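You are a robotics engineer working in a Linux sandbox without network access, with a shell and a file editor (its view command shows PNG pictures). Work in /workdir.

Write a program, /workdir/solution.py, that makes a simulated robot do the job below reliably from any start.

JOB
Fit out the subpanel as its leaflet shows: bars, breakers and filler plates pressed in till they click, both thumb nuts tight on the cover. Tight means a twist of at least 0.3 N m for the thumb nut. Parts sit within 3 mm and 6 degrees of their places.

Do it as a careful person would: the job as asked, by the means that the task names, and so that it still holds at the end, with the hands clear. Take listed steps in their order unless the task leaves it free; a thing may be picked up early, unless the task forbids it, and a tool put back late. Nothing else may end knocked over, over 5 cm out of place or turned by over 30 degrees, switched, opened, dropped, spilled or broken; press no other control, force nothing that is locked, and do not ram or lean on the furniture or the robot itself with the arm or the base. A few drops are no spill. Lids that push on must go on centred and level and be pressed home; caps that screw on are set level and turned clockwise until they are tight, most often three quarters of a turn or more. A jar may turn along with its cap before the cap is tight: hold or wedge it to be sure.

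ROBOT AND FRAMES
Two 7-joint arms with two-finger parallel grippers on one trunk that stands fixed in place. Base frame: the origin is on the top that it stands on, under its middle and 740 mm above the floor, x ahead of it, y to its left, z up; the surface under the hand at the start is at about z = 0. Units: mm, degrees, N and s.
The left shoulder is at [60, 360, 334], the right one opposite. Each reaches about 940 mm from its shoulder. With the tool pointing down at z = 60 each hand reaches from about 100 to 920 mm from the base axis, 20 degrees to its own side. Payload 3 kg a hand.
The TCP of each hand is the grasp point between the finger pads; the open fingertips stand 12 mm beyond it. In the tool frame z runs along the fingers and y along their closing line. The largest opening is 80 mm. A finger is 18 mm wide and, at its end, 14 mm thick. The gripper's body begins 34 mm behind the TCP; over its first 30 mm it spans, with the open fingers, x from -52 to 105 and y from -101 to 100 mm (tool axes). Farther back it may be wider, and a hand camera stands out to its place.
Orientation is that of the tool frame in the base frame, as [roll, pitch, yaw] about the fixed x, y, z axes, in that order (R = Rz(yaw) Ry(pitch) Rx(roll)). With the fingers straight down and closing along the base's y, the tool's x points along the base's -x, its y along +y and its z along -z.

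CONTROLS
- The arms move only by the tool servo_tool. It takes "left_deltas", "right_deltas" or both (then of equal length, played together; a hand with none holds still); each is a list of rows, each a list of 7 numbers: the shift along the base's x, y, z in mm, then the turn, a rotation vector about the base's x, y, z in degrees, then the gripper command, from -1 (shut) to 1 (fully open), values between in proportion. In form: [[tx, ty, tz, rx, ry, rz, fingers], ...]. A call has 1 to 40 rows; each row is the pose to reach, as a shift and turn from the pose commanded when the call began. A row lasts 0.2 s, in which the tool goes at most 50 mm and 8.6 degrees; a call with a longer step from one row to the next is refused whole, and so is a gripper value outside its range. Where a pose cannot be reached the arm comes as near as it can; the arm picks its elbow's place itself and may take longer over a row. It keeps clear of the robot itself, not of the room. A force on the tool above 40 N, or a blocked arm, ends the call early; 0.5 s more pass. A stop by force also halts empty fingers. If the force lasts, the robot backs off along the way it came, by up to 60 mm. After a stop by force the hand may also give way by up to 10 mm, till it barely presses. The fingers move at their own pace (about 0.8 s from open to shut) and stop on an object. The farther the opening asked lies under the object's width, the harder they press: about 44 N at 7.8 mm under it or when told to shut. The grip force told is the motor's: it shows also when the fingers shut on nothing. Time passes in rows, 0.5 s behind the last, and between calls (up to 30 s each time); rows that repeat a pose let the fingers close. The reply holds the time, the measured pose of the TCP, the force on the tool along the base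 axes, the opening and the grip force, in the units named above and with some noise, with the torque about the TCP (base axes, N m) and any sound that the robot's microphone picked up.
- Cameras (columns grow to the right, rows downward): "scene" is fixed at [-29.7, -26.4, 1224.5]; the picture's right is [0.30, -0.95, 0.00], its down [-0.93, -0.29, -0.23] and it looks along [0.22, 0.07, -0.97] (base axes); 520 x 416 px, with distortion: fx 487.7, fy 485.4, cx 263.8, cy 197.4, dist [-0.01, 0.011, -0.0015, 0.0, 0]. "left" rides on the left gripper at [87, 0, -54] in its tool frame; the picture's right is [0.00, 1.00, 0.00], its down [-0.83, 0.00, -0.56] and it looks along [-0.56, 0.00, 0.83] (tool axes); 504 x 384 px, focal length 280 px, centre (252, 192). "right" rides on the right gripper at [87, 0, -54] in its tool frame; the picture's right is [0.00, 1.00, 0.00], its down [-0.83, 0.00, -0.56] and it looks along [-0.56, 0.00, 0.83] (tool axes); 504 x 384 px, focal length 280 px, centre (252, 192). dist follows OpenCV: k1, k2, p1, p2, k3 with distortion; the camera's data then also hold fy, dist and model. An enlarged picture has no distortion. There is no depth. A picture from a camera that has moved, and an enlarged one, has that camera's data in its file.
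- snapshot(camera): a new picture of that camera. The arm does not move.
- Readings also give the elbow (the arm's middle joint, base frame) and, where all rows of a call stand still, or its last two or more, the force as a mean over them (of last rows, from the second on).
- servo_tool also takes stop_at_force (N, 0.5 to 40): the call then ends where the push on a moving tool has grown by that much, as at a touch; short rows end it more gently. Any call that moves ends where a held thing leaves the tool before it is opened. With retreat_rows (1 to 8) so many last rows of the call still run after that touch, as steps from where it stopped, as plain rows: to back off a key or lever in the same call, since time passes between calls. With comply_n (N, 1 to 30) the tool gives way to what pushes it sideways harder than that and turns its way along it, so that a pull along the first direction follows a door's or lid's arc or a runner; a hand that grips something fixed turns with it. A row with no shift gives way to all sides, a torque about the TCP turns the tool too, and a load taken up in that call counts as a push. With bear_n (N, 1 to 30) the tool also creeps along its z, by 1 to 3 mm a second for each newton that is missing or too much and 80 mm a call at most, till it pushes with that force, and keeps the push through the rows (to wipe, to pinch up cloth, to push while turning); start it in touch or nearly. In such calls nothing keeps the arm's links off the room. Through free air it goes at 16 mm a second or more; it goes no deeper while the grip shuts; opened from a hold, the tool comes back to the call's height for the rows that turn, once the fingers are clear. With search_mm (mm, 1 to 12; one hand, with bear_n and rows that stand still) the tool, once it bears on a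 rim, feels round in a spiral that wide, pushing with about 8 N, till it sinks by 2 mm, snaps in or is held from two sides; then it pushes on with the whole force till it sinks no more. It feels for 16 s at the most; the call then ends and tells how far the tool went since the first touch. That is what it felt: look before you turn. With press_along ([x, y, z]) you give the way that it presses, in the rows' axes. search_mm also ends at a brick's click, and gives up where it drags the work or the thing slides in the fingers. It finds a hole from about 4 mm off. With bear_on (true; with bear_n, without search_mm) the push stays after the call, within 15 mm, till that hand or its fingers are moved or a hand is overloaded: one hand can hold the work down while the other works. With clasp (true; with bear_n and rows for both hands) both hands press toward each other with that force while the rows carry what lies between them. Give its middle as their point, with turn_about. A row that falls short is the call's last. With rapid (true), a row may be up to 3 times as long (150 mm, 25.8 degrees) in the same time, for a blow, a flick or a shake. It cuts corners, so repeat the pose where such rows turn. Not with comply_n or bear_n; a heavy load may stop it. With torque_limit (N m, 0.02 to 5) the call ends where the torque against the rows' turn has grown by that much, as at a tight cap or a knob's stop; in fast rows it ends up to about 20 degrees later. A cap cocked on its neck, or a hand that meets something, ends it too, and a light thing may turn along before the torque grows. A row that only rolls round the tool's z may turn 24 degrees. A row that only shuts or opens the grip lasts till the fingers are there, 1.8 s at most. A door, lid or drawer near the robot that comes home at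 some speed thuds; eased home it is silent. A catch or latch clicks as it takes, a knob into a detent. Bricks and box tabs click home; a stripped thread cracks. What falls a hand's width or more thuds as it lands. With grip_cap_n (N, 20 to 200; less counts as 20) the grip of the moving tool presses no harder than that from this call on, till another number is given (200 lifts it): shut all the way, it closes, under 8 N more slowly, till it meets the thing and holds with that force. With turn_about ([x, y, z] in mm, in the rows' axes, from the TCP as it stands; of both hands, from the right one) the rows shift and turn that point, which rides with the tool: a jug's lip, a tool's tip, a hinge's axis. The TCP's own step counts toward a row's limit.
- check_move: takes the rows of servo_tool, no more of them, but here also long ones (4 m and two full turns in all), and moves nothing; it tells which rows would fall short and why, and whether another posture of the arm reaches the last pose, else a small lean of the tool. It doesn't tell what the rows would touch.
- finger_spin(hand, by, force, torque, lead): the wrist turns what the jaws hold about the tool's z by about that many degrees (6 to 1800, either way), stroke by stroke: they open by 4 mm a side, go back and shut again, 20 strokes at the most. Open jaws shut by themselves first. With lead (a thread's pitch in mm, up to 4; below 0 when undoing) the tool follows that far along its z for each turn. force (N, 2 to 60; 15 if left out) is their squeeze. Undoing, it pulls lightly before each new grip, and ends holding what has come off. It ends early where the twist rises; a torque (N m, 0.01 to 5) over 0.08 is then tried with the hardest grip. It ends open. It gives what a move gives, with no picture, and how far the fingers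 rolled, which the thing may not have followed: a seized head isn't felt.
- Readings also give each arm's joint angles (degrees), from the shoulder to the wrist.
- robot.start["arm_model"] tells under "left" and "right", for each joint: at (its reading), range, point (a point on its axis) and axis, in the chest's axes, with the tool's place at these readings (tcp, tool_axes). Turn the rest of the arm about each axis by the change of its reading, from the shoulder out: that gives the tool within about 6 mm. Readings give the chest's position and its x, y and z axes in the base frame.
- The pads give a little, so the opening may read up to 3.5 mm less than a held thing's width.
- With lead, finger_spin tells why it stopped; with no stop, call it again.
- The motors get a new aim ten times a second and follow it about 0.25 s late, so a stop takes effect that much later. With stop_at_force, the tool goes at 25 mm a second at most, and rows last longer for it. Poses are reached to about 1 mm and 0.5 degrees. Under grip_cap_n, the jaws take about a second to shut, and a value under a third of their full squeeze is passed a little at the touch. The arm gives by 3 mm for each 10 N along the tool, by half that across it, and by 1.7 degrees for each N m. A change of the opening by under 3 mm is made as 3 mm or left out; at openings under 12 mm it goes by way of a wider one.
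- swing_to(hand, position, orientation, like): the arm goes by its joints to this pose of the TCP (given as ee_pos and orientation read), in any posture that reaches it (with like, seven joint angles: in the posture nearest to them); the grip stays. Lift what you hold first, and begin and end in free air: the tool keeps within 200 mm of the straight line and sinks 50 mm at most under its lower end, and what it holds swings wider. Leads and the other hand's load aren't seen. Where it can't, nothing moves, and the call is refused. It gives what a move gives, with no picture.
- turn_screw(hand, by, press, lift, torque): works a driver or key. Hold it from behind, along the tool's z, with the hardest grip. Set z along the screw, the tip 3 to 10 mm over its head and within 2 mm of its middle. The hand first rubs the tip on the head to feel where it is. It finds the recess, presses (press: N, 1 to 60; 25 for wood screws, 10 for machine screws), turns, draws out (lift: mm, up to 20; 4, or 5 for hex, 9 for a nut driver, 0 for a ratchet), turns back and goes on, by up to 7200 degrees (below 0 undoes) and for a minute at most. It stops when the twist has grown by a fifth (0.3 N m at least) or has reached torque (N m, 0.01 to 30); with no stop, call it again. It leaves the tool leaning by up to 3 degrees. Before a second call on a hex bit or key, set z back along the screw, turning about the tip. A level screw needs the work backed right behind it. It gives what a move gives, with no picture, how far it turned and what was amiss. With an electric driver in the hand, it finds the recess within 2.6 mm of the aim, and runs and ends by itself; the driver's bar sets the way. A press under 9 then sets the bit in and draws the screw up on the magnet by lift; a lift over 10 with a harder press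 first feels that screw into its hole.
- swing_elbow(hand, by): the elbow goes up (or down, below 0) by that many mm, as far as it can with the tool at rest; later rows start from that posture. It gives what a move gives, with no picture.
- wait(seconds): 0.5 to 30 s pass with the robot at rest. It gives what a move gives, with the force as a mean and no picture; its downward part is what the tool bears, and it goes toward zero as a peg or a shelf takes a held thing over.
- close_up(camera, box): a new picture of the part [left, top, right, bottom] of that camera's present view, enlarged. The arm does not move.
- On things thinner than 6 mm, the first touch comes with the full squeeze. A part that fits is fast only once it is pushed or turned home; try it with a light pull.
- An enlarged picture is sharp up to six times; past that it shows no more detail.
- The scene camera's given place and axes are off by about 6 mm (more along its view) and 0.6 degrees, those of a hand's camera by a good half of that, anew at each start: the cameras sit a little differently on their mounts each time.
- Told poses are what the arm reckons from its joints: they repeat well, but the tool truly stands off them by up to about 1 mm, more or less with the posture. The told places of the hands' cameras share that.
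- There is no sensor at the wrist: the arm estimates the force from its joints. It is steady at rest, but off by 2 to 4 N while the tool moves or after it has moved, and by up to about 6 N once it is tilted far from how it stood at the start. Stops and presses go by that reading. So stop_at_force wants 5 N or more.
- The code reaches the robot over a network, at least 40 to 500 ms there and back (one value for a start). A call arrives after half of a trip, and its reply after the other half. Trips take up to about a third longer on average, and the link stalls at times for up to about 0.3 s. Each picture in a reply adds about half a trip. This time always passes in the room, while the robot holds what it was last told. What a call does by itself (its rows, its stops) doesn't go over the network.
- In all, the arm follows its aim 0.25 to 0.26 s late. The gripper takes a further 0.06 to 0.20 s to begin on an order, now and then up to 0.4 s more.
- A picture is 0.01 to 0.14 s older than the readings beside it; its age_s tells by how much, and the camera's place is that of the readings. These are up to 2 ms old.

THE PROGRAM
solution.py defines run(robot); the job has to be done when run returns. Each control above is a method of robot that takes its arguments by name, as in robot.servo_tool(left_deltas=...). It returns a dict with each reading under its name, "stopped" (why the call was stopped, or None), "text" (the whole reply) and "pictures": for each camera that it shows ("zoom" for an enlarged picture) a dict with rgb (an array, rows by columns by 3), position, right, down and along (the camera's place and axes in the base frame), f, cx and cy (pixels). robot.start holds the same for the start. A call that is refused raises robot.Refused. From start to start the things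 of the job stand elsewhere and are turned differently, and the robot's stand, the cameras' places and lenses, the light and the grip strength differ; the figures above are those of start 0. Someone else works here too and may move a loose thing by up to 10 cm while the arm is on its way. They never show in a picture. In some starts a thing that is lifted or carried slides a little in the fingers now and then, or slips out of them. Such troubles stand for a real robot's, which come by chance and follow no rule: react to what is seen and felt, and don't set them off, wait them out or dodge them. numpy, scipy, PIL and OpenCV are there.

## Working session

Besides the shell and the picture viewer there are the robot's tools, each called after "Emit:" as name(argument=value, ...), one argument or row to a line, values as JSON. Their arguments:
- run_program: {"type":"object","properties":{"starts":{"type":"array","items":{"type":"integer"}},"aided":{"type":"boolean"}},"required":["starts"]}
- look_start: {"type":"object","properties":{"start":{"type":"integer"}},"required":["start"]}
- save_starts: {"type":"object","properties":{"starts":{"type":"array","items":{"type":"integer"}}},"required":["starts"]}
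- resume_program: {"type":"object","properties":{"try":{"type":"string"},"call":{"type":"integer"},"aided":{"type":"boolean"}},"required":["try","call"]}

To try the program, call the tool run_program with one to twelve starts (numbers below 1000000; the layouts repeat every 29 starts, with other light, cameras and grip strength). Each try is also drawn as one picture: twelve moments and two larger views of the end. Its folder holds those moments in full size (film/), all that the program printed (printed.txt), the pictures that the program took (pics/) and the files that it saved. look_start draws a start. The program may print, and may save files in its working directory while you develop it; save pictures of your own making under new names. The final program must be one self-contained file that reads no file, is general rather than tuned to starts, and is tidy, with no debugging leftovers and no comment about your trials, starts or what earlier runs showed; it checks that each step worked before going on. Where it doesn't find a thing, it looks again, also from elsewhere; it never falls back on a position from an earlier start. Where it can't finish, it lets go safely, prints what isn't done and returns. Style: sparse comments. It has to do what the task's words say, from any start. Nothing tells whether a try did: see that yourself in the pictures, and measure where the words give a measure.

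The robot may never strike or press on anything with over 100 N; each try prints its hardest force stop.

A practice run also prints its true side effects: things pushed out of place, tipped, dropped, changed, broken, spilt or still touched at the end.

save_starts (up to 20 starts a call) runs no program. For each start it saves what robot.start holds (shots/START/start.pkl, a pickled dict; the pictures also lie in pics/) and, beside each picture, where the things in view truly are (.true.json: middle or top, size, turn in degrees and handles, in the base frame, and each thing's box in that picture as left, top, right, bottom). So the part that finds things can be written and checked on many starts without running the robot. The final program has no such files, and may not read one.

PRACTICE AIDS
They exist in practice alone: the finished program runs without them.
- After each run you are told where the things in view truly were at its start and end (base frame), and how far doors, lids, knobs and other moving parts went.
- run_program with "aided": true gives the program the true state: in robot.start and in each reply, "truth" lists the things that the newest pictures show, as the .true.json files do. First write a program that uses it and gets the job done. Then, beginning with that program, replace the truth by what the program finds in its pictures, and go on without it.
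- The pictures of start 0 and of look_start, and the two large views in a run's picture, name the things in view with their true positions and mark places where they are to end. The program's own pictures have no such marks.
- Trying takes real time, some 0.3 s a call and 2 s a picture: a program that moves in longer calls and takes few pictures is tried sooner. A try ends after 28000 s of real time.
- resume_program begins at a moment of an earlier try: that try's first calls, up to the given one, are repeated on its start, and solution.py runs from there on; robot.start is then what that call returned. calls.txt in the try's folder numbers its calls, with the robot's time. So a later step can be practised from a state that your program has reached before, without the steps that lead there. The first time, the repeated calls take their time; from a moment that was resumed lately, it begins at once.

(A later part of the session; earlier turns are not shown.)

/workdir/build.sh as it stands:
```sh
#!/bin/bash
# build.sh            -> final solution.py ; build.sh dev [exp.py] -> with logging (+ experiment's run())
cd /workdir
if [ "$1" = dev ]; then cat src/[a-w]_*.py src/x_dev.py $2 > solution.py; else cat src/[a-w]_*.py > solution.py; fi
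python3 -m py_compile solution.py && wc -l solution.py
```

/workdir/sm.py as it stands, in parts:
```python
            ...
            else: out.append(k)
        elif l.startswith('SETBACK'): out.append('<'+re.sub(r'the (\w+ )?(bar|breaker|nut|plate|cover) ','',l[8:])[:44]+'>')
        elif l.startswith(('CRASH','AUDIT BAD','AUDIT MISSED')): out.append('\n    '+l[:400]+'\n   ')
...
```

Emit:
run_program(
  starts=[174,180,197,198,199,316,317,319,320,322,325,328],
  aided=true,
)

```text
start 174: the program ran to its end; ended at 1773 s after 903 calls; force stops 0; side effects: none; picture: runs/053_start174/film.png
truly, at the start (base frame, mm): subpanel cover middle [277.0, 601.0, 22.0], turned -58.0 degrees; white neutral bar middle [461.0, -9.0, 7.0], turned 71.0 degrees; green ground bar middle [247.0, -35.0, 7.0], turned 33.0 degrees; white main breaker middle [454.0, -308.0, 25.0], turned 40.0 degrees; red breaker middle [111.0, 35.0, 12.0], turned -62.0 degrees; blue breaker middle [145.0, 169.0, 35.0], turned 157.0 degrees; blue breaker middle [316.0, -134.0, 12.0], turned 99.0 degrees; yellow breaker middle [564.0, 4.0, 12.0], turned 96.0 degrees; red breaker middle [565.0, -130.0, 12.0], turned -36.0 degrees; blue breaker middle [122.0, -76.0, 12.0], turned -119.0 degrees; filler plate middle [458.0, -213.0, 11.0], turned 49.0 degrees; filler plate middle [271.0, -222.0, 11.0], turned -73.0 degrees; thumb nut middle [216.0, 134.0, 9.0], turned -91.0 degrees; thumb nut middle [460.0, 166.0, 9.0], turned 9.0 degrees; subpanel leaflet middle [652.0, 275.0, 133.0], turned -91.0 degrees; cover rest middle [310.0, 520.0, 9.0], turned -70.0 degrees
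truly, at the end (base frame, mm): subpanel cover middle [325.0, 200.0, 75.0], turned -90.0 degrees; white neutral bar middle [273.0, 266.0, 42.0], turned 90.0 degrees; green ground bar middle [273.0, 134.0, 42.0], turned 90.0 degrees; white main breaker middle [353.0, 302.0, 51.0], turned -90.0 degrees; red breaker middle [353.0, 162.0, 51.0], turned -90.0 degrees; blue breaker middle [353.0, 238.0, 51.0], turned -90.0 degrees; blue breaker middle [353.0, 213.0, 51.0], turned -90.0 degrees; yellow breaker middle [353.0, 187.0, 51.0], turned -90.0 degrees; red breaker middle [353.0, 263.0, 51.0], turned -90.0 degrees; blue breaker middle [353.0, 136.0, 51.0], turned -90.0 degrees; filler plate middle [353.0, 111.0, 69.0], turned 90.0 degrees; filler plate middle [353.0, 86.0, 69.0], turned -90.0 degrees; thumb nut middle [305.0, 49.0, 74.0], turned 129.0 degrees; thumb nut middle [305.0, 351.0, 74.0], turned 176.0 degrees
The subpanel is fitted out.

start 180: the program ran to its end; ended at 1793 s after 893 calls; force stops 0; side effects: none; picture: runs/053_start180/film.png
truly, at the start (base frame, mm): subpanel cover middle [393.0, 634.0, 30.0], turned 179.0 degrees; white neutral bar middle [474.0, 271.0, 7.0], turned 137.0 degrees; green ground bar middle [490.0, 134.0, 7.0], turned -177.0 degrees; white main breaker middle [97.0, 126.0, 25.0], turned -172.0 degrees; red breaker middle [423.0, -51.0, 12.0], turned -106.0 degrees; blue breaker middle [564.0, -47.0, 12.0], turned 47.0 degrees; blue breaker middle [625.0, -175.0, 12.0], turned 179.0 degrees; yellow breaker middle [478.0, -159.0, 12.0], turned -79.0 degrees; blue breaker middle [489.0, -255.0, 12.0], turned 109.0 degrees; filler plate middle [249.0, -180.0, 11.0], turned 15.0 degrees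; thumb nut middle [433.0, 81.0, 9.0], turned 80.0 degrees; thumb nut middle [504.0, 357.0, 9.0], turned -28.0 degrees; subpanel leaflet middle [664.0, 240.0, 133.0], turned -90.0 degrees; cover rest middle [399.0, 541.0, 9.0], turned -96.0 degrees; manifold leaflet middle [886.0, 230.0, 133.0], turned 90.0 degrees
truly, at the end (base frame, mm): subpanel cover middle [325.0, 201.0, 75.0], turned -90.0 degrees; white neutral bar middle [273.0, 266.0, 42.0], turned -90.0 degrees; green ground bar middle [273.0, 134.0, 42.0], turned 90.0 degrees; white main breaker middle [353.0, 302.0, 51.0], turned -90.0 degrees; red breaker middle [353.0, 162.0, 51.0], turned -90.0 degrees; blue breaker middle [353.0, 137.0, 51.0], turned -90.0 degrees; blue breaker middle [353.0, 238.0, 51.0], turned -90.0 degrees; yellow breaker middle [353.0, 187.0, 51.0], turned -90.0 degrees; red breaker middle [353.0, 264.0, 51.0], turned -90.0 degrees; blue breaker middle [353.0, 213.0, 51.0], turned -90.0 degrees; filler plate middle [353.0, 112.0, 69.0], turned 90.0 degrees; filler plate middle [353.0, 87.0, 69.0], turned 90.0 degrees; thumb nut middle [305.0, 49.0, 74.0], turned 92.0 degrees; thumb nut middle [305.0, 351.0, 74.0], turned -175.0 degrees; cover rest middle [399.0, 541.0, 9.0], turned -96.0 degrees
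The subpanel is fitted out.

start 197: the program ran to its end; ended at 2153 s after 973 calls; force stops 0; side effects: none; picture: runs/053_start197/film.png
truly, at the start (base frame, mm): subpanel cover middle [336.0, 569.0, 28.0], turned 27.0 degrees; white neutral bar middle [478.0, 113.0, 7.0], turned -2.0 degrees; green ground bar middle [360.0, -93.0, 7.0], turned 88.0 degrees; white main breaker middle [279.0, -167.0, 25.0], turned -20.0 degrees; red breaker middle [214.0, -333.0, 12.0], turned -76.0 degrees; blue breaker middle [122.0, -20.0, 12.0], turned -86.0 degrees; blue breaker middle [489.0, -1.0, 12.0], turned -5.0 degrees; yellow breaker middle [486.0, -140.0, 12.0], turned -79.0 degrees; red breaker middle [135.0, -178.0, 12.0], turned -149.0 degrees; blue breaker middle [335.0, -344.0, 12.0], turned 149.0 degrees; filler plate middle [247.0, -64.0, 11.0], turned 179.0 degrees; filler plate middle [455.0, -260.0, 11.0], turned 177.0 degrees; thumb nut middle [496.0, 339.0, 9.0], turned -138.0 degrees; thumb nut middle [467.0, 240.0, 9.0], turned -145.0 degrees; subpanel leaflet middle [665.0, 216.0, 133.0], turned -91.0 degrees; cover rest middle [387.0, 466.0, 9.0], turned -88.0 degrees
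truly, at the end (base frame, mm): subpanel cover middle [326.0, 150.0, 75.0], turned -90.0 degrees; white neutral bar middle [273.0, 216.0, 42.0], turned -90.0 degrees; green ground bar middle [273.0, 84.0, 42.0], turned 90.0 degrees; white main breaker middle [353.0, 252.0, 51.0], turned -90.0 degrees; red breaker middle [353.0, 112.0, 51.0], turned -90.0 degrees; blue breaker middle [353.0, 86.0, 51.0], turned -90.0 degrees; blue breaker middle [353.0, 163.0, 51.0], turned -90.0 degrees; yellow breaker middle [353.0, 137.0, 51.0], turned -90.0 degrees; red breaker middle [353.0, 214.0, 51.0], turned -90.0 degrees; blue breaker middle [353.0, 188.0, 51.0], turned -90.0 degrees; filler plate middle [354.0, 36.0, 69.0], turned 90.0 degrees; filler plate middle [354.0, 61.0, 69.0], turned -90.0 degrees; thumb nut middle [305.0, -1.0, 74.0], turned -61.0 degrees; thumb nut middle [305.0, 301.0, 74.0], turned -154.0 degrees
The subpanel is fitted out.

start 198: the program ran to its end; ended at 2334 s after 1147 calls; force stops 2, the hardest at 40 N; side effects: none; picture: runs/053_start198/film.png
truly, at the start (base frame, mm): subpanel cover middle [354.0, 585.0, 31.0], turned 13.0 degrees; white neutral bar middle [517.0, 203.0, 7.0], turned 83.0 degrees; green ground bar middle [451.0, 46.0, 7.0], turned 52.0 degrees; white main breaker middle [362.0, -66.0, 25.0], turned -141.0 degrees; red breaker middle [517.0, -147.0, 12.0], turned -155.0 degrees; blue breaker middle [543.0, -37.0, 12.0], turned -114.0 degrees; blue breaker middle [248.0, -105.0, 12.0], turned 98.0 degrees; yellow breaker middle [104.0, -225.0, 12.0], turned 144.0 degrees; red breaker middle [413.0, -216.0, 12.0], turned -56.0 degrees; blue breaker middle [297.0, -215.0, 12.0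], turned -133.0 degrees; filler plate middle [230.0, -308.0, 11.0], turned 58.0 degrees; thumb nut middle [528.0, 315.0, 9.0], turned -118.0 degrees; thumb nut middle [204.0, 228.0, 9.0], turned 122.0 degrees; subpanel leaflet middle [664.0, 240.0, 133.0], turned -90.0 degrees; cover rest middle [392.0, 520.0, 9.0], turned -109.0 degrees; manifold leaflet middle [886.0, 230.0, 133.0], turned 90.0 degrees
truly, at the end (base frame, mm): subpanel cover middle [325.0, 199.0, 75.0], turned -90.0 degrees; white neutral bar middle [273.0, 266.0, 42.0], turned -90.0 degrees; green ground bar middle [273.0, 134.0, 42.0], turned -90.0 degrees; white main breaker middle [353.0, 302.0, 51.0], turned -90.0 degrees; red breaker middle [353.0, 162.0, 51.0], turned -90.0 degrees; blue breaker middle [353.0, 213.0, 51.0], turned -90.0 degrees; blue breaker middle [353.0, 238.0, 51.0], turned -90.0 degrees; yellow breaker middle [353.0, 187.0, 51.0], turned -90.0 degrees; red breaker middle [353.0, 264.0, 51.0], turned -90.0 degrees; blue breaker middle [353.0, 137.0, 51.0], turned -90.0 degrees; filler plate middle [353.0, 84.0, 69.0], turned 90.0 degrees; filler plate middle [353.0, 110.0, 69.0], turned 90.0 degrees; thumb nut middle [305.0, 351.0, 74.0], turned 101.0 degrees; thumb nut middle [305.0, 49.0, 74.0], turned 169.0 degrees
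The subpanel is fitted out.

start 199: the program ran to its end; ended at 2005 s after 927 calls; force stops 1, the hardest at 40 N; side effects: none; picture: runs/053_start199/film.png
truly, at the start (base frame, mm): subpanel cover middle [335.0, 601.0, 29.0], turned -74.0 degrees; white neutral bar middle [432.0, 237.0, 8.0], turned -96.0 degrees; green ground bar middle [654.0, -57.0, 7.0], turned 108.0 degrees; white main breaker middle [308.0, -20.0, 35.0], turned -82.0 degrees; red breaker middle [479.0, -267.0, 12.0], turned -16.0 degrees; blue breaker middle [146.0, 130.0, 12.0], turned -179.0 degrees; blue breaker middle [415.0, -57.0, 12.0], turned -10.0 degrees; yellow breaker middle [459.0, -149.0, 12.0], turned 26.0 degrees; red breaker middle [182.0, -30.0, 12.0], turned 104.0 degrees; blue breaker middle [358.0, -195.0, 12.0], turned 93.0 degrees; filler plate middle [122.0, -220.0, 11.0], turned 101.0 degrees; thumb nut middle [509.0, 148.0, 9.0], turned 148.0 degrees; thumb nut middle [492.0, 215.0, 9.0], turned 172.0 degrees; subpanel leaflet middle [673.0, 240.0, 133.0], turned -89.0 degrees; cover rest middle [341.0, 532.0, 9.0], turned -99.0 degrees
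truly, at the end (base frame, mm): subpanel cover middle [326.0, 200.0, 75.0], turned -90.0 degrees; white neutral bar middle [273.0, 266.0, 42.0], turned -90.0 degrees; white main breaker middle [353.0, 302.0, 51.0], turned -90.0 degrees; red breaker middle [353.0, 263.0, 51.0], turned -90.0 degrees; blue breaker middle [353.0, 136.0, 51.0], turned -90.0 degrees; blue breaker middle [353.0, 213.0, 51.0], turned -90.0 degrees; yellow breaker middle [353.0, 187.0, 51.0], turned -90.0 degrees; red breaker middle [353.0, 162.0, 51.0], turned -90.0 degrees; blue breaker middle [353.0, 238.0, 51.0], turned -90.0 degrees; filler plate middle [354.0, 86.0, 69.0], turned 90.0 degrees; filler plate middle [354.0, 111.0, 69.0], turned 90.0 degrees; thumb nut middle [305.0, 49.0, 74.0], turned -139.0 degrees; thumb nut middle [305.0, 351.0, 74.0], turned 96.0 degrees; cover rest middle [341.0, 532.0, 9.0], turned -99.0 degrees
The subpanel is fitted out.

start 316: the program ran to its end; ended at 2461 s after 1128 calls; force stops 0; side effects: none; picture: runs/053_start316/film.png
truly, at the start (base frame, mm): subpanel cover middle [396.0, 494.0, 31.0], turned 180.0 degrees; white neutral bar middle [490.0, 245.0, 12.0], turned -90.0 degrees; green ground bar middle [476.0, 344.0, 7.0], turned -26.0 degrees; white main breaker middle [320.0, -85.0, 25.0], turned -58.0 degrees; red breaker middle [318.0, -192.0, 12.0], turned 97.0 degrees; blue breaker middle [499.0, 56.0, 12.0], turned -10.0 degrees; yellow breaker middle [556.0, -107.0, 12.0], turned 37.0 degrees; red breaker middle [443.0, -175.0, 12.0], turned -44.0 degrees; blue breaker middle [78.0, 118.0, 12.0], turned 162.0 degrees; filler plate middle [173.0, 220.0, 11.0], turned -127.0 degrees; filler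 plate middle [76.0, -10.0, 11.0], turned 4.0 degrees; thumb nut middle [448.0, 170.0, 9.0], turned 141.0 degrees; thumb nut middle [536.0, 215.0, 9.0], turned -169.0 degrees; subpanel leaflet middle [665.0, 233.0, 133.0], turned -90.0 degrees; cover rest middle [396.0, 494.0, 9.0], turned -90.0 degrees
truly, at the end (base frame, mm): subpanel cover middle [325.0, 200.0, 75.0], turned -90.0 degrees; white neutral bar middle [273.0, 266.0, 42.0], turned 90.0 degrees; green ground bar middle [273.0, 134.0, 42.0], turned -90.0 degrees; white main breaker middle [353.0, 302.0, 51.0], turned -90.0 degrees; red breaker middle [353.0, 264.0, 51.0], turned -90.0 degrees; blue breaker middle [353.0, 213.0, 51.0], turned -90.0 degrees; blue breaker middle [353.0, 238.0, 51.0], turned -90.0 degrees; yellow breaker middle [353.0, 187.0, 51.0], turned -90.0 degrees; red breaker middle [353.0, 162.0, 51.0], turned -90.0 degrees; blue breaker middle [353.0, 136.0, 51.0], turned -90.0 degrees; filler plate middle [353.0, 86.0, 69.0], turned -90.0 degrees; filler plate middle [353.0, 111.0, 69.0], turned 90.0 degrees; thumb nut middle [305.0, 49.0, 74.0], turned 97.0 degrees; thumb nut middle [305.0, 351.0, 74.0], turned 94.0 degrees
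The subpanel is fitted out.

start 317: the program ran to its end; ended at 2118 s after 981 calls; force stops 0; side effects: none; picture: runs/053_start317/film.png
truly, at the start (base frame, mm): subpanel cover middle [309.0, 583.0, 26.0], turned 129.0 degrees; white neutral bar middle [487.0, 193.0, 7.0], turned -119.0 degrees; green ground bar middle [512.0, 73.0, 7.0], turned 98.0 degrees; white main breaker middle [106.0, 66.0, 25.0], turned 98.0 degrees; red breaker middle [99.0, -149.0, 12.0], turned -22.0 degrees; blue breaker middle [580.0, -122.0, 12.0], turned -150.0 degrees; blue breaker middle [481.0, -211.0, 12.0], turned -166.0 degrees; yellow breaker middle [285.0, -97.0, 12.0], turned -27.0 degrees; red breaker middle [439.0, 44.0, 35.0], turned 170.0 degrees; blue breaker middle [237.0, -263.0, 12.0], turned 110.0 degrees; filler plate middle [373.0, -190.0, 11.0], turned -53.0 degrees; filler plate middle [456.0, -112.0, 11.0], turned -50.0 degrees; thumb nut middle [476.0, 323.0, 9.0], turned 55.0 degrees; thumb nut middle [529.0, 323.0, 9.0], turned -14.0 degrees; subpanel leaflet middle [664.0, 240.0, 133.0], turned -90.0 degrees; cover rest middle [377.0, 508.0, 9.0], turned -96.0 degrees
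truly, at the end (base frame, mm): subpanel cover middle [324.0, 200.0, 75.0], turned -90.0 degrees; green ground bar middle [273.0, 134.0, 42.0], turned 90.0 degrees; white main breaker middle [353.0, 302.0, 51.0], turned -90.0 degrees; red breaker middle [353.0, 162.0, 51.0], turned -90.0 degrees; blue breaker middle [353.0, 213.0, 51.0], turned -90.0 degrees; blue breaker middle [353.0, 136.0, 51.0], turned -90.0 degrees; yellow breaker middle [353.0, 187.0, 51.0], turned -90.0 degrees; red breaker middle [353.0, 264.0, 51.0], turned -90.0 degrees; blue breaker middle [353.0, 238.0, 51.0], turned -90.0 degrees; filler plate middle [353.0, 85.0, 69.0], turned -90.0 degrees; filler plate middle [353.0, 111.0, 69.0], turned 90.0 degrees; thumb nut middle [305.0, 351.0, 74.0], turned 138.0 degrees; thumb nut middle [305.0, 49.0, 74.0], turned -94.0 degrees
The subpanel is fitted out.

start 319: the program ran to its end; ended at 2580 s after 1060 calls; force stops 0; side effects: none; picture: runs/053_start319/film.png
truly, at the start (base frame, mm): subpanel cover middle [277.0, 601.0, 22.0], turned -58.0 degrees; white neutral bar middle [461.0, -9.0, 7.0], turned 71.0 degrees; white main breaker middle [454.0, -308.0, 25.0], turned 40.0 degrees; red breaker middle [111.0, 35.0, 12.0], turned -62.0 degrees; blue breaker middle [316.0, -134.0, 12.0], turned 99.0 degrees; yellow breaker middle [564.0, 4.0, 12.0], turned 96.0 degrees; red breaker middle [565.0, -130.0, 12.0], turned -36.0 degrees; blue breaker middle [122.0, -76.0, 12.0], turned -119.0 degrees; filler plate middle [458.0, -213.0, 11.0], turned 49.0 degrees; filler plate middle [271.0, -222.0, 11.0], turned -73.0 degrees; thumb nut middle [216.0, 134.0, 9.0], turned -91.0 degrees; thumb nut middle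 [460.0, 166.0, 9.0], turned 9.0 degrees; subpanel leaflet middle [652.0, 275.0, 133.0], turned -91.0 degrees; cover rest middle [310.0, 521.0, 9.0], turned -70.0 degrees
truly, at the end (base frame, mm): subpanel cover middle [325.0, 201.0, 75.0], turned -90.0 degrees; white neutral bar middle [273.0, 266.0, 42.0], turned 89.0 degrees; green ground bar middle [273.0, 134.0, 42.0], turned 89.0 degrees; white main breaker middle [353.0, 302.0, 51.0], turned -90.0 degrees; red breaker middle [353.0, 162.0, 51.0], turned -91.0 degrees; blue breaker middle [353.0, 238.0, 51.0], turned -90.0 degrees; blue breaker middle [353.0, 213.0, 51.0], turned -90.0 degrees; yellow breaker middle [353.0, 187.0, 51.0], turned -90.0 degrees; red breaker middle [353.0, 264.0, 51.0], turned -90.0 degrees; blue breaker middle [353.0, 137.0, 51.0], turned -90.0 degrees; filler plate middle [353.0, 112.0, 69.0], turned 90.0 degrees; filler plate middle [353.0, 87.0, 69.0], turned -90.0 degrees; thumb nut middle [305.0, 49.0, 74.0], turned 128.0 degrees; thumb nut middle [305.0, 351.0, 74.0], turned 176.0 degrees
The subpanel is fitted out.

start 320: the program ran to its end; ended at 2699 s after 1203 calls; force stops 3, the hardest at 40 N; side effects: none; picture: runs/053_start320/film.png
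truly, at the start (base frame, mm): subpanel cover middle [304.0, 595.0, 24.0], turned 59.0 degrees; white neutral bar middle [529.0, 253.0, 7.0], turned -84.0 degrees; green ground bar middle [447.0, 96.0, 12.0], turned -94.0 degrees; white main breaker middle [171.0, 88.0, 25.0], turned 139.0 degrees; red breaker middle [537.0, 22.0, 12.0], turned 54.0 degrees; blue breaker middle [236.0, -222.0, 12.0], turned -112.0 degrees; blue breaker middle [493.0, -225.0, 12.0], turned 176.0 degrees; yellow breaker middle [329.0, -76.0, 12.0], turned 150.0 degrees; red breaker middle [612.0, -107.0, 12.0], turned -33.0 degrees; blue breaker middle [283.0, -331.0, 12.0], turned -99.0 degrees; filler plate middle [431.0, -52.0, 11.0], turned 62.0 degrees; thumb nut middle [474.0, 328.0, 9.0], turned -140.0 degrees; thumb nut middle [453.0, 267.0, 9.0], turned 137.0 degrees; subpanel leaflet middle [671.0, 220.0, 133.0], turned -90.0 degrees; cover rest middle [308.0, 512.0, 9.0], turned -100.0 degrees
truly, at the end (base frame, mm): subpanel cover middle [325.0, 199.0, 75.0], turned -90.0 degrees; white neutral bar middle [273.0, 266.0, 42.0], turned 90.0 degrees; green ground bar middle [273.0, 134.0, 42.0], turned 90.0 degrees; white main breaker middle [353.0, 302.0, 51.0], turned -90.0 degrees; red breaker middle [353.0, 162.0, 51.0], turned -90.0 degrees; blue breaker middle [353.0, 213.0, 51.0], turned -90.0 degrees; blue breaker middle [353.0, 238.0, 51.0], turned -90.0 degrees; yellow breaker middle [353.0, 187.0, 51.0], turned -90.0 degrees; red breaker middle [353.0, 263.0, 51.0], turned -90.0 degrees; blue breaker middle [353.0, 136.0, 51.0], turned -90.0 degrees; filler plate middle [353.0, 110.0, 69.0], turned 90.0 degrees; filler plate middle [353.0, 85.0, 69.0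], turned -90.0 degrees; thumb nut middle [305.0, 351.0, 74.0], turned 89.0 degrees; thumb nut middle [305.0, 49.0, 74.0], turned 121.0 degrees
The subpanel is fitted out.

start 322: the program ran to its end; ended at 2257 s after 1102 calls; force stops 1, the hardest at 40 N; side effects: none; picture: runs/053_start322/film.png
truly, at the start (base frame, mm): subpanel cover middle [304.0, 543.0, 31.0], turned 170.0 degrees; white neutral bar middle [452.0, 200.0, 7.0], turned 94.0 degrees; green ground bar middle [502.0, -4.0, 7.0], turned 108.0 degrees; white main breaker middle [642.0, 25.0, 25.0], turned 12.0 degrees; red breaker middle [244.0, -226.0, 12.0], turned 11.0 degrees; blue breaker middle [364.0, -98.0, 12.0], turned -118.0 degrees; blue breaker middle [134.0, 24.0, 12.0], turned -141.0 degrees; yellow breaker middle [365.0, -3.0, 12.0], turned 126.0 degrees; red breaker middle [346.0, -213.0, 12.0], turned 116.0 degrees; blue breaker middle [263.0, -355.0, 12.0], turned -134.0 degrees; filler plate middle [131.0, 215.0, 11.0], turned 36.0 degrees; filler plate middle [573.0, -223.0, 11.0], turned -27.0 degrees; thumb nut middle [472.0, 372.0, 9.0], turned -177.0 degrees; thumb nut middle [441.0, 305.0, 9.0], turned 35.0 degrees; cover rest middle [334.0, 505.0, 9.0], turned -87.0 degrees; subpanel leaflet middle [618.0, 307.0, 133.0], turned -89.0 degrees
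truly, at the end (base frame, mm): subpanel cover middle [324.0, 199.0, 75.0], turned -90.0 degrees; white neutral bar middle [273.0, 266.0, 42.0], turned 90.0 degrees; white main breaker middle [353.0, 302.0, 51.0], turned -90.0 degrees; red breaker middle [353.0, 162.0, 51.0], turned -90.0 degrees; blue breaker middle [353.0, 238.0, 51.0], turned -90.0 degrees; blue breaker middle [353.0, 213.0, 51.0], turned -90.0 degrees; yellow breaker middle [353.0, 187.0, 51.0], turned -90.0 degrees; red breaker middle [353.0, 263.0, 51.0], turned -90.0 degrees; blue breaker middle [353.0, 136.0, 51.0], turned -90.0 degrees; filler plate middle [352.0, 84.0, 69.0], turned 90.0 degrees; filler plate middle [352.0, 110.0, 69.0], turned 90.0 degrees; thumb nut middle [305.0, 49.0, 74.0], turned 101.0 degrees; thumb nut middle [305.0, 351.0, 74.0], turned -171.0 degrees
The subpanel is fitted out.

start 325: the program ran to its end; ended at 1797 s after 893 calls; force stops 0; side effects: none; picture: runs/053_start325/film.png
truly, at the start (base frame, mm): subpanel cover middle [393.0, 634.0, 30.0], turned 179.0 degrees; white neutral bar middle [474.0, 271.0, 7.0], turned 137.0 degrees; green ground bar middle [490.0, 134.0, 7.0], turned -177.0 degrees; white main breaker middle [97.0, 126.0, 25.0], turned -172.0 degrees; red breaker middle [423.0, -51.0, 12.0], turned -106.0 degrees; blue breaker middle [564.0, -47.0, 12.0], turned 47.0 degrees; blue breaker middle [625.0, -175.0, 12.0], turned 179.0 degrees; yellow breaker middle [478.0, -159.0, 12.0], turned -79.0 degrees; red breaker middle [236.0, -285.0, 12.0], turned -15.0 degrees; blue breaker middle [489.0, -255.0, 12.0], turned 109.0 degrees; filler plate middle [249.0, -180.0, 11.0], turned 15.0 degrees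; filler plate middle [157.0, -113.0, 11.0], turned -10.0 degrees; thumb nut middle [433.0, 81.0, 9.0], turned 80.0 degrees; thumb nut middle [504.0, 357.0, 9.0], turned -28.0 degrees; subpanel leaflet middle [664.0, 240.0, 133.0], turned -90.0 degrees; cover rest middle [399.0, 541.0, 9.0], turned -96.0 degrees
truly, at the end (base frame, mm): subpanel cover middle [324.0, 199.0, 75.0], turned -90.0 degrees; white neutral bar middle [273.0, 266.0, 42.0], turned -90.0 degrees; green ground bar middle [273.0, 134.0, 42.0], turned 90.0 degrees; white main breaker middle [353.0, 302.0, 51.0], turned -90.0 degrees; red breaker middle [353.0, 162.0, 51.0], turned -90.0 degrees; blue breaker middle [353.0, 137.0, 51.0], turned -90.0 degrees; blue breaker middle [353.0, 238.0, 51.0], turned -90.0 degrees; yellow breaker middle [353.0, 187.0, 51.0], turned -90.0 degrees; red breaker middle [353.0, 264.0, 51.0], turned -90.0 degrees; blue breaker middle [353.0, 213.0, 51.0], turned -90.0 degrees; filler plate middle [352.0, 110.0, 69.0], turned 90.0 degrees; filler plate middle [352.0, 84.0, 69.0], turned 90.0 degrees; thumb nut middle [305.0, 49.0, 74.0], turned 94.0 degrees; thumb nut middle [305.0, 351.0, 74.0], turned 169.0 degrees; cover rest middle [399.0, 541.0, 9.0], turned -96.0 degrees
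The subpanel is fitted out.

start 328: the program ran to its end; ended at 2137 s after 1042 calls; force stops 0; side effects: none; picture: runs/053_start328/film.png
truly, at the start (base frame, mm): subpanel cover middle [343.0, 542.0, 31.0], turned -4.0 degrees; white neutral bar middle [502.0, 156.0, 7.0], turned 96.0 degrees; green ground bar middle [193.0, 253.0, 7.0], turned -103.0 degrees; white main breaker middle [101.0, -112.0, 25.0], turned -94.0 degrees; red breaker middle [561.0, -102.0, 12.0], turned -105.0 degrees; blue breaker middle [113.0, 84.0, 12.0], turned -12.0 degrees; blue breaker middle [365.0, -331.0, 12.0], turned 99.0 degrees; yellow breaker middle [497.0, 42.0, 12.0], turned -72.0 degrees; red breaker middle [473.0, -270.0, 12.0], turned -58.0 degrees; blue breaker middle [213.0, -238.0, 12.0], turned 127.0 degrees; filler plate middle [391.0, -47.0, 11.0], turned 81.0 degrees; filler plate middle [351.0, -128.0, 11.0], turned 53.0 degrees; thumb nut middle [495.0, 261.0, 9.0], turned -148.0 degrees; thumb nut middle [441.0, 269.0, 9.0], turned 67.0 degrees; subpanel leaflet middle [673.0, 193.0, 133.0], turned -90.0 degrees; cover rest middle [364.0, 528.0, 9.0], turned -104.0 degrees
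truly, at the end (base frame, mm): subpanel cover middle [324.0, 198.0, 75.0], turned -90.0 degrees; white neutral bar middle [273.0, 266.0, 42.0], turned 90.0 degrees; white main breaker middle [353.0, 302.0, 51.0], turned -90.0 degrees; red breaker middle [353.0, 162.0, 51.0], turned -90.0 degrees; blue breaker middle [353.0, 137.0, 51.0], turned -90.0 degrees; blue breaker middle [353.0, 238.0, 51.0], turned -90.0 degrees; yellow breaker middle [353.0, 187.0, 51.0], turned -90.0 degrees; red breaker middle [353.0, 264.0, 51.0], turned -90.0 degrees; blue breaker middle [353.0, 212.0, 51.0], turned -90.0 degrees; filler plate middle [353.0, 84.0, 69.0], turned 90.0 degrees; filler plate middle [353.0, 110.0, 69.0], turned 90.0 degrees; thumb nut middle [305.0, 351.0, 74.0], turned -101.0 degrees; thumb nut middle [305.0, 49.0, 74.0], turned 92.0 degrees
The subpanel is fitted out.
```

```bash
cd /workdir && ./build.sh && cmp solution.py bak/final052.py && for d in runs/053_*; do echo "$(basename $d) $(grep -h '^SETBACK' $d/log.txt | sed -E 's/SETBACK [0-9]+ //; s/the (\w+ )?(bar|breaker|nut|plate|cover) //' | cut -c1-22 | sort | uniq -c | awk '{$1=$1};1' | tr '\n' ';') $(grep -c 'heard: .*pop' $d/log.txt) pop"; done; python3 -m pyflakes solution.py 2>&1 | head; grep -n "#" solution.py | grep -v "^[0-9]*:# ------" | cut -c1-190; grep -n "open(\|print(\|truth\|pickle" solution.py; awk '{ if (length>150) c++ } END {print c+0, "lines >150"}' solution.py
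```

```text
2058 solution.py
053_start174  0 pop
053_start180 1 is not where it was; 0 pop
053_start197  0 pop
053_start198 4 lies differently;5 slipped out of the fin;1 the left arm did not g;1 was missed; 0 pop
053_start199 2 lies differently; 0 pop
053_start316 3 lies differently;5 slipped out of the fin;2 the right arm did not;1 was missed; 0 pop
053_start317 1 lies differently;4 slipped out of the fin;1 the right arm did not; 0 pop
053_start319 1 slipped out of the fin;1 the right arm did not;1 was missed; 3 pop
053_start320 13 lies differently; 0 pop
053_start322 2 did not click;1 lies differently;2 swing_to was refused:;1 was missed; 0 pop
053_start325  0 pop
053_start328 1 lies differently;3 slipped out of the fin;3 the right arm did not;1 was missed; 1 pop
python3.13: No module named pyflakes
90:        self.side = np.sign(self.axes[0, 2])  # the arms are mirror images
373:# Each paint against the bench, in logarithms: least, usual and most brightness, then red over green and green over blue.
610:# How things come to rest, and how likely each way is.
683:    # Upright faces are lit by the bench and take on its colour, and a label on one may lie in deep shade.
911:GUARD, FOOT_GUARD, WRIST_GUARDS = 18.0, 22.0, (138, 138, 240)  # the robot refuses to bring its own links any nearer to each other
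912:SWING_FOLD = 159.0  # it swings to no tighter elbow than this, though it servos there
1604:    cost += np.maximum(0, 220 - spread) / 40  # crossed wrists are hard to part again
1799:# The leaflet's steps: each part, and where it goes in the subpanel's frame.
1808:PRESS_SPOTS = {"bar": (0, 24), "breaker": (24, 58), "plate": (0, 22)}  # opening of the fingertips, and height on the part
1809:STROKE, TIGHT, FIRM = 170.0, 0.35, 0.55  # a nut that has stopped three strokes in a row gets a last, firmer one
1859:        arm.feel(shift(*1.5 * self.panel.pose[:3, 0]) @ arm.pose, 0.5, 6)  # its play goes to the side of the filler plates
1874:        start[:3, 3] = *(stud + nut.middle[:2]) / 2, RIM_Z + 25.5  # the fingertips pass over the breakers
2058:    print(f"Not done: {'; '.join(fitter.faults)}." if fitter.faults else "The subpanel is fitted out.")
0 lines >150
```

```bash
cd /workdir && cmp solution.py bak/final052.py && wc -l solution.py && ls
```

```text
2058 solution.py
__pycache__
at.sh
ba.py
bak
base.py
build.sh
cam.py
dev.py
ed.py
fs.py
lg.sh
lg2.sh
log.txt
mont.py
ns.py
pics
pics.pkl
runs
shots
show.py
sm.py
solution.py
src
start0
tmp
vw.py
```

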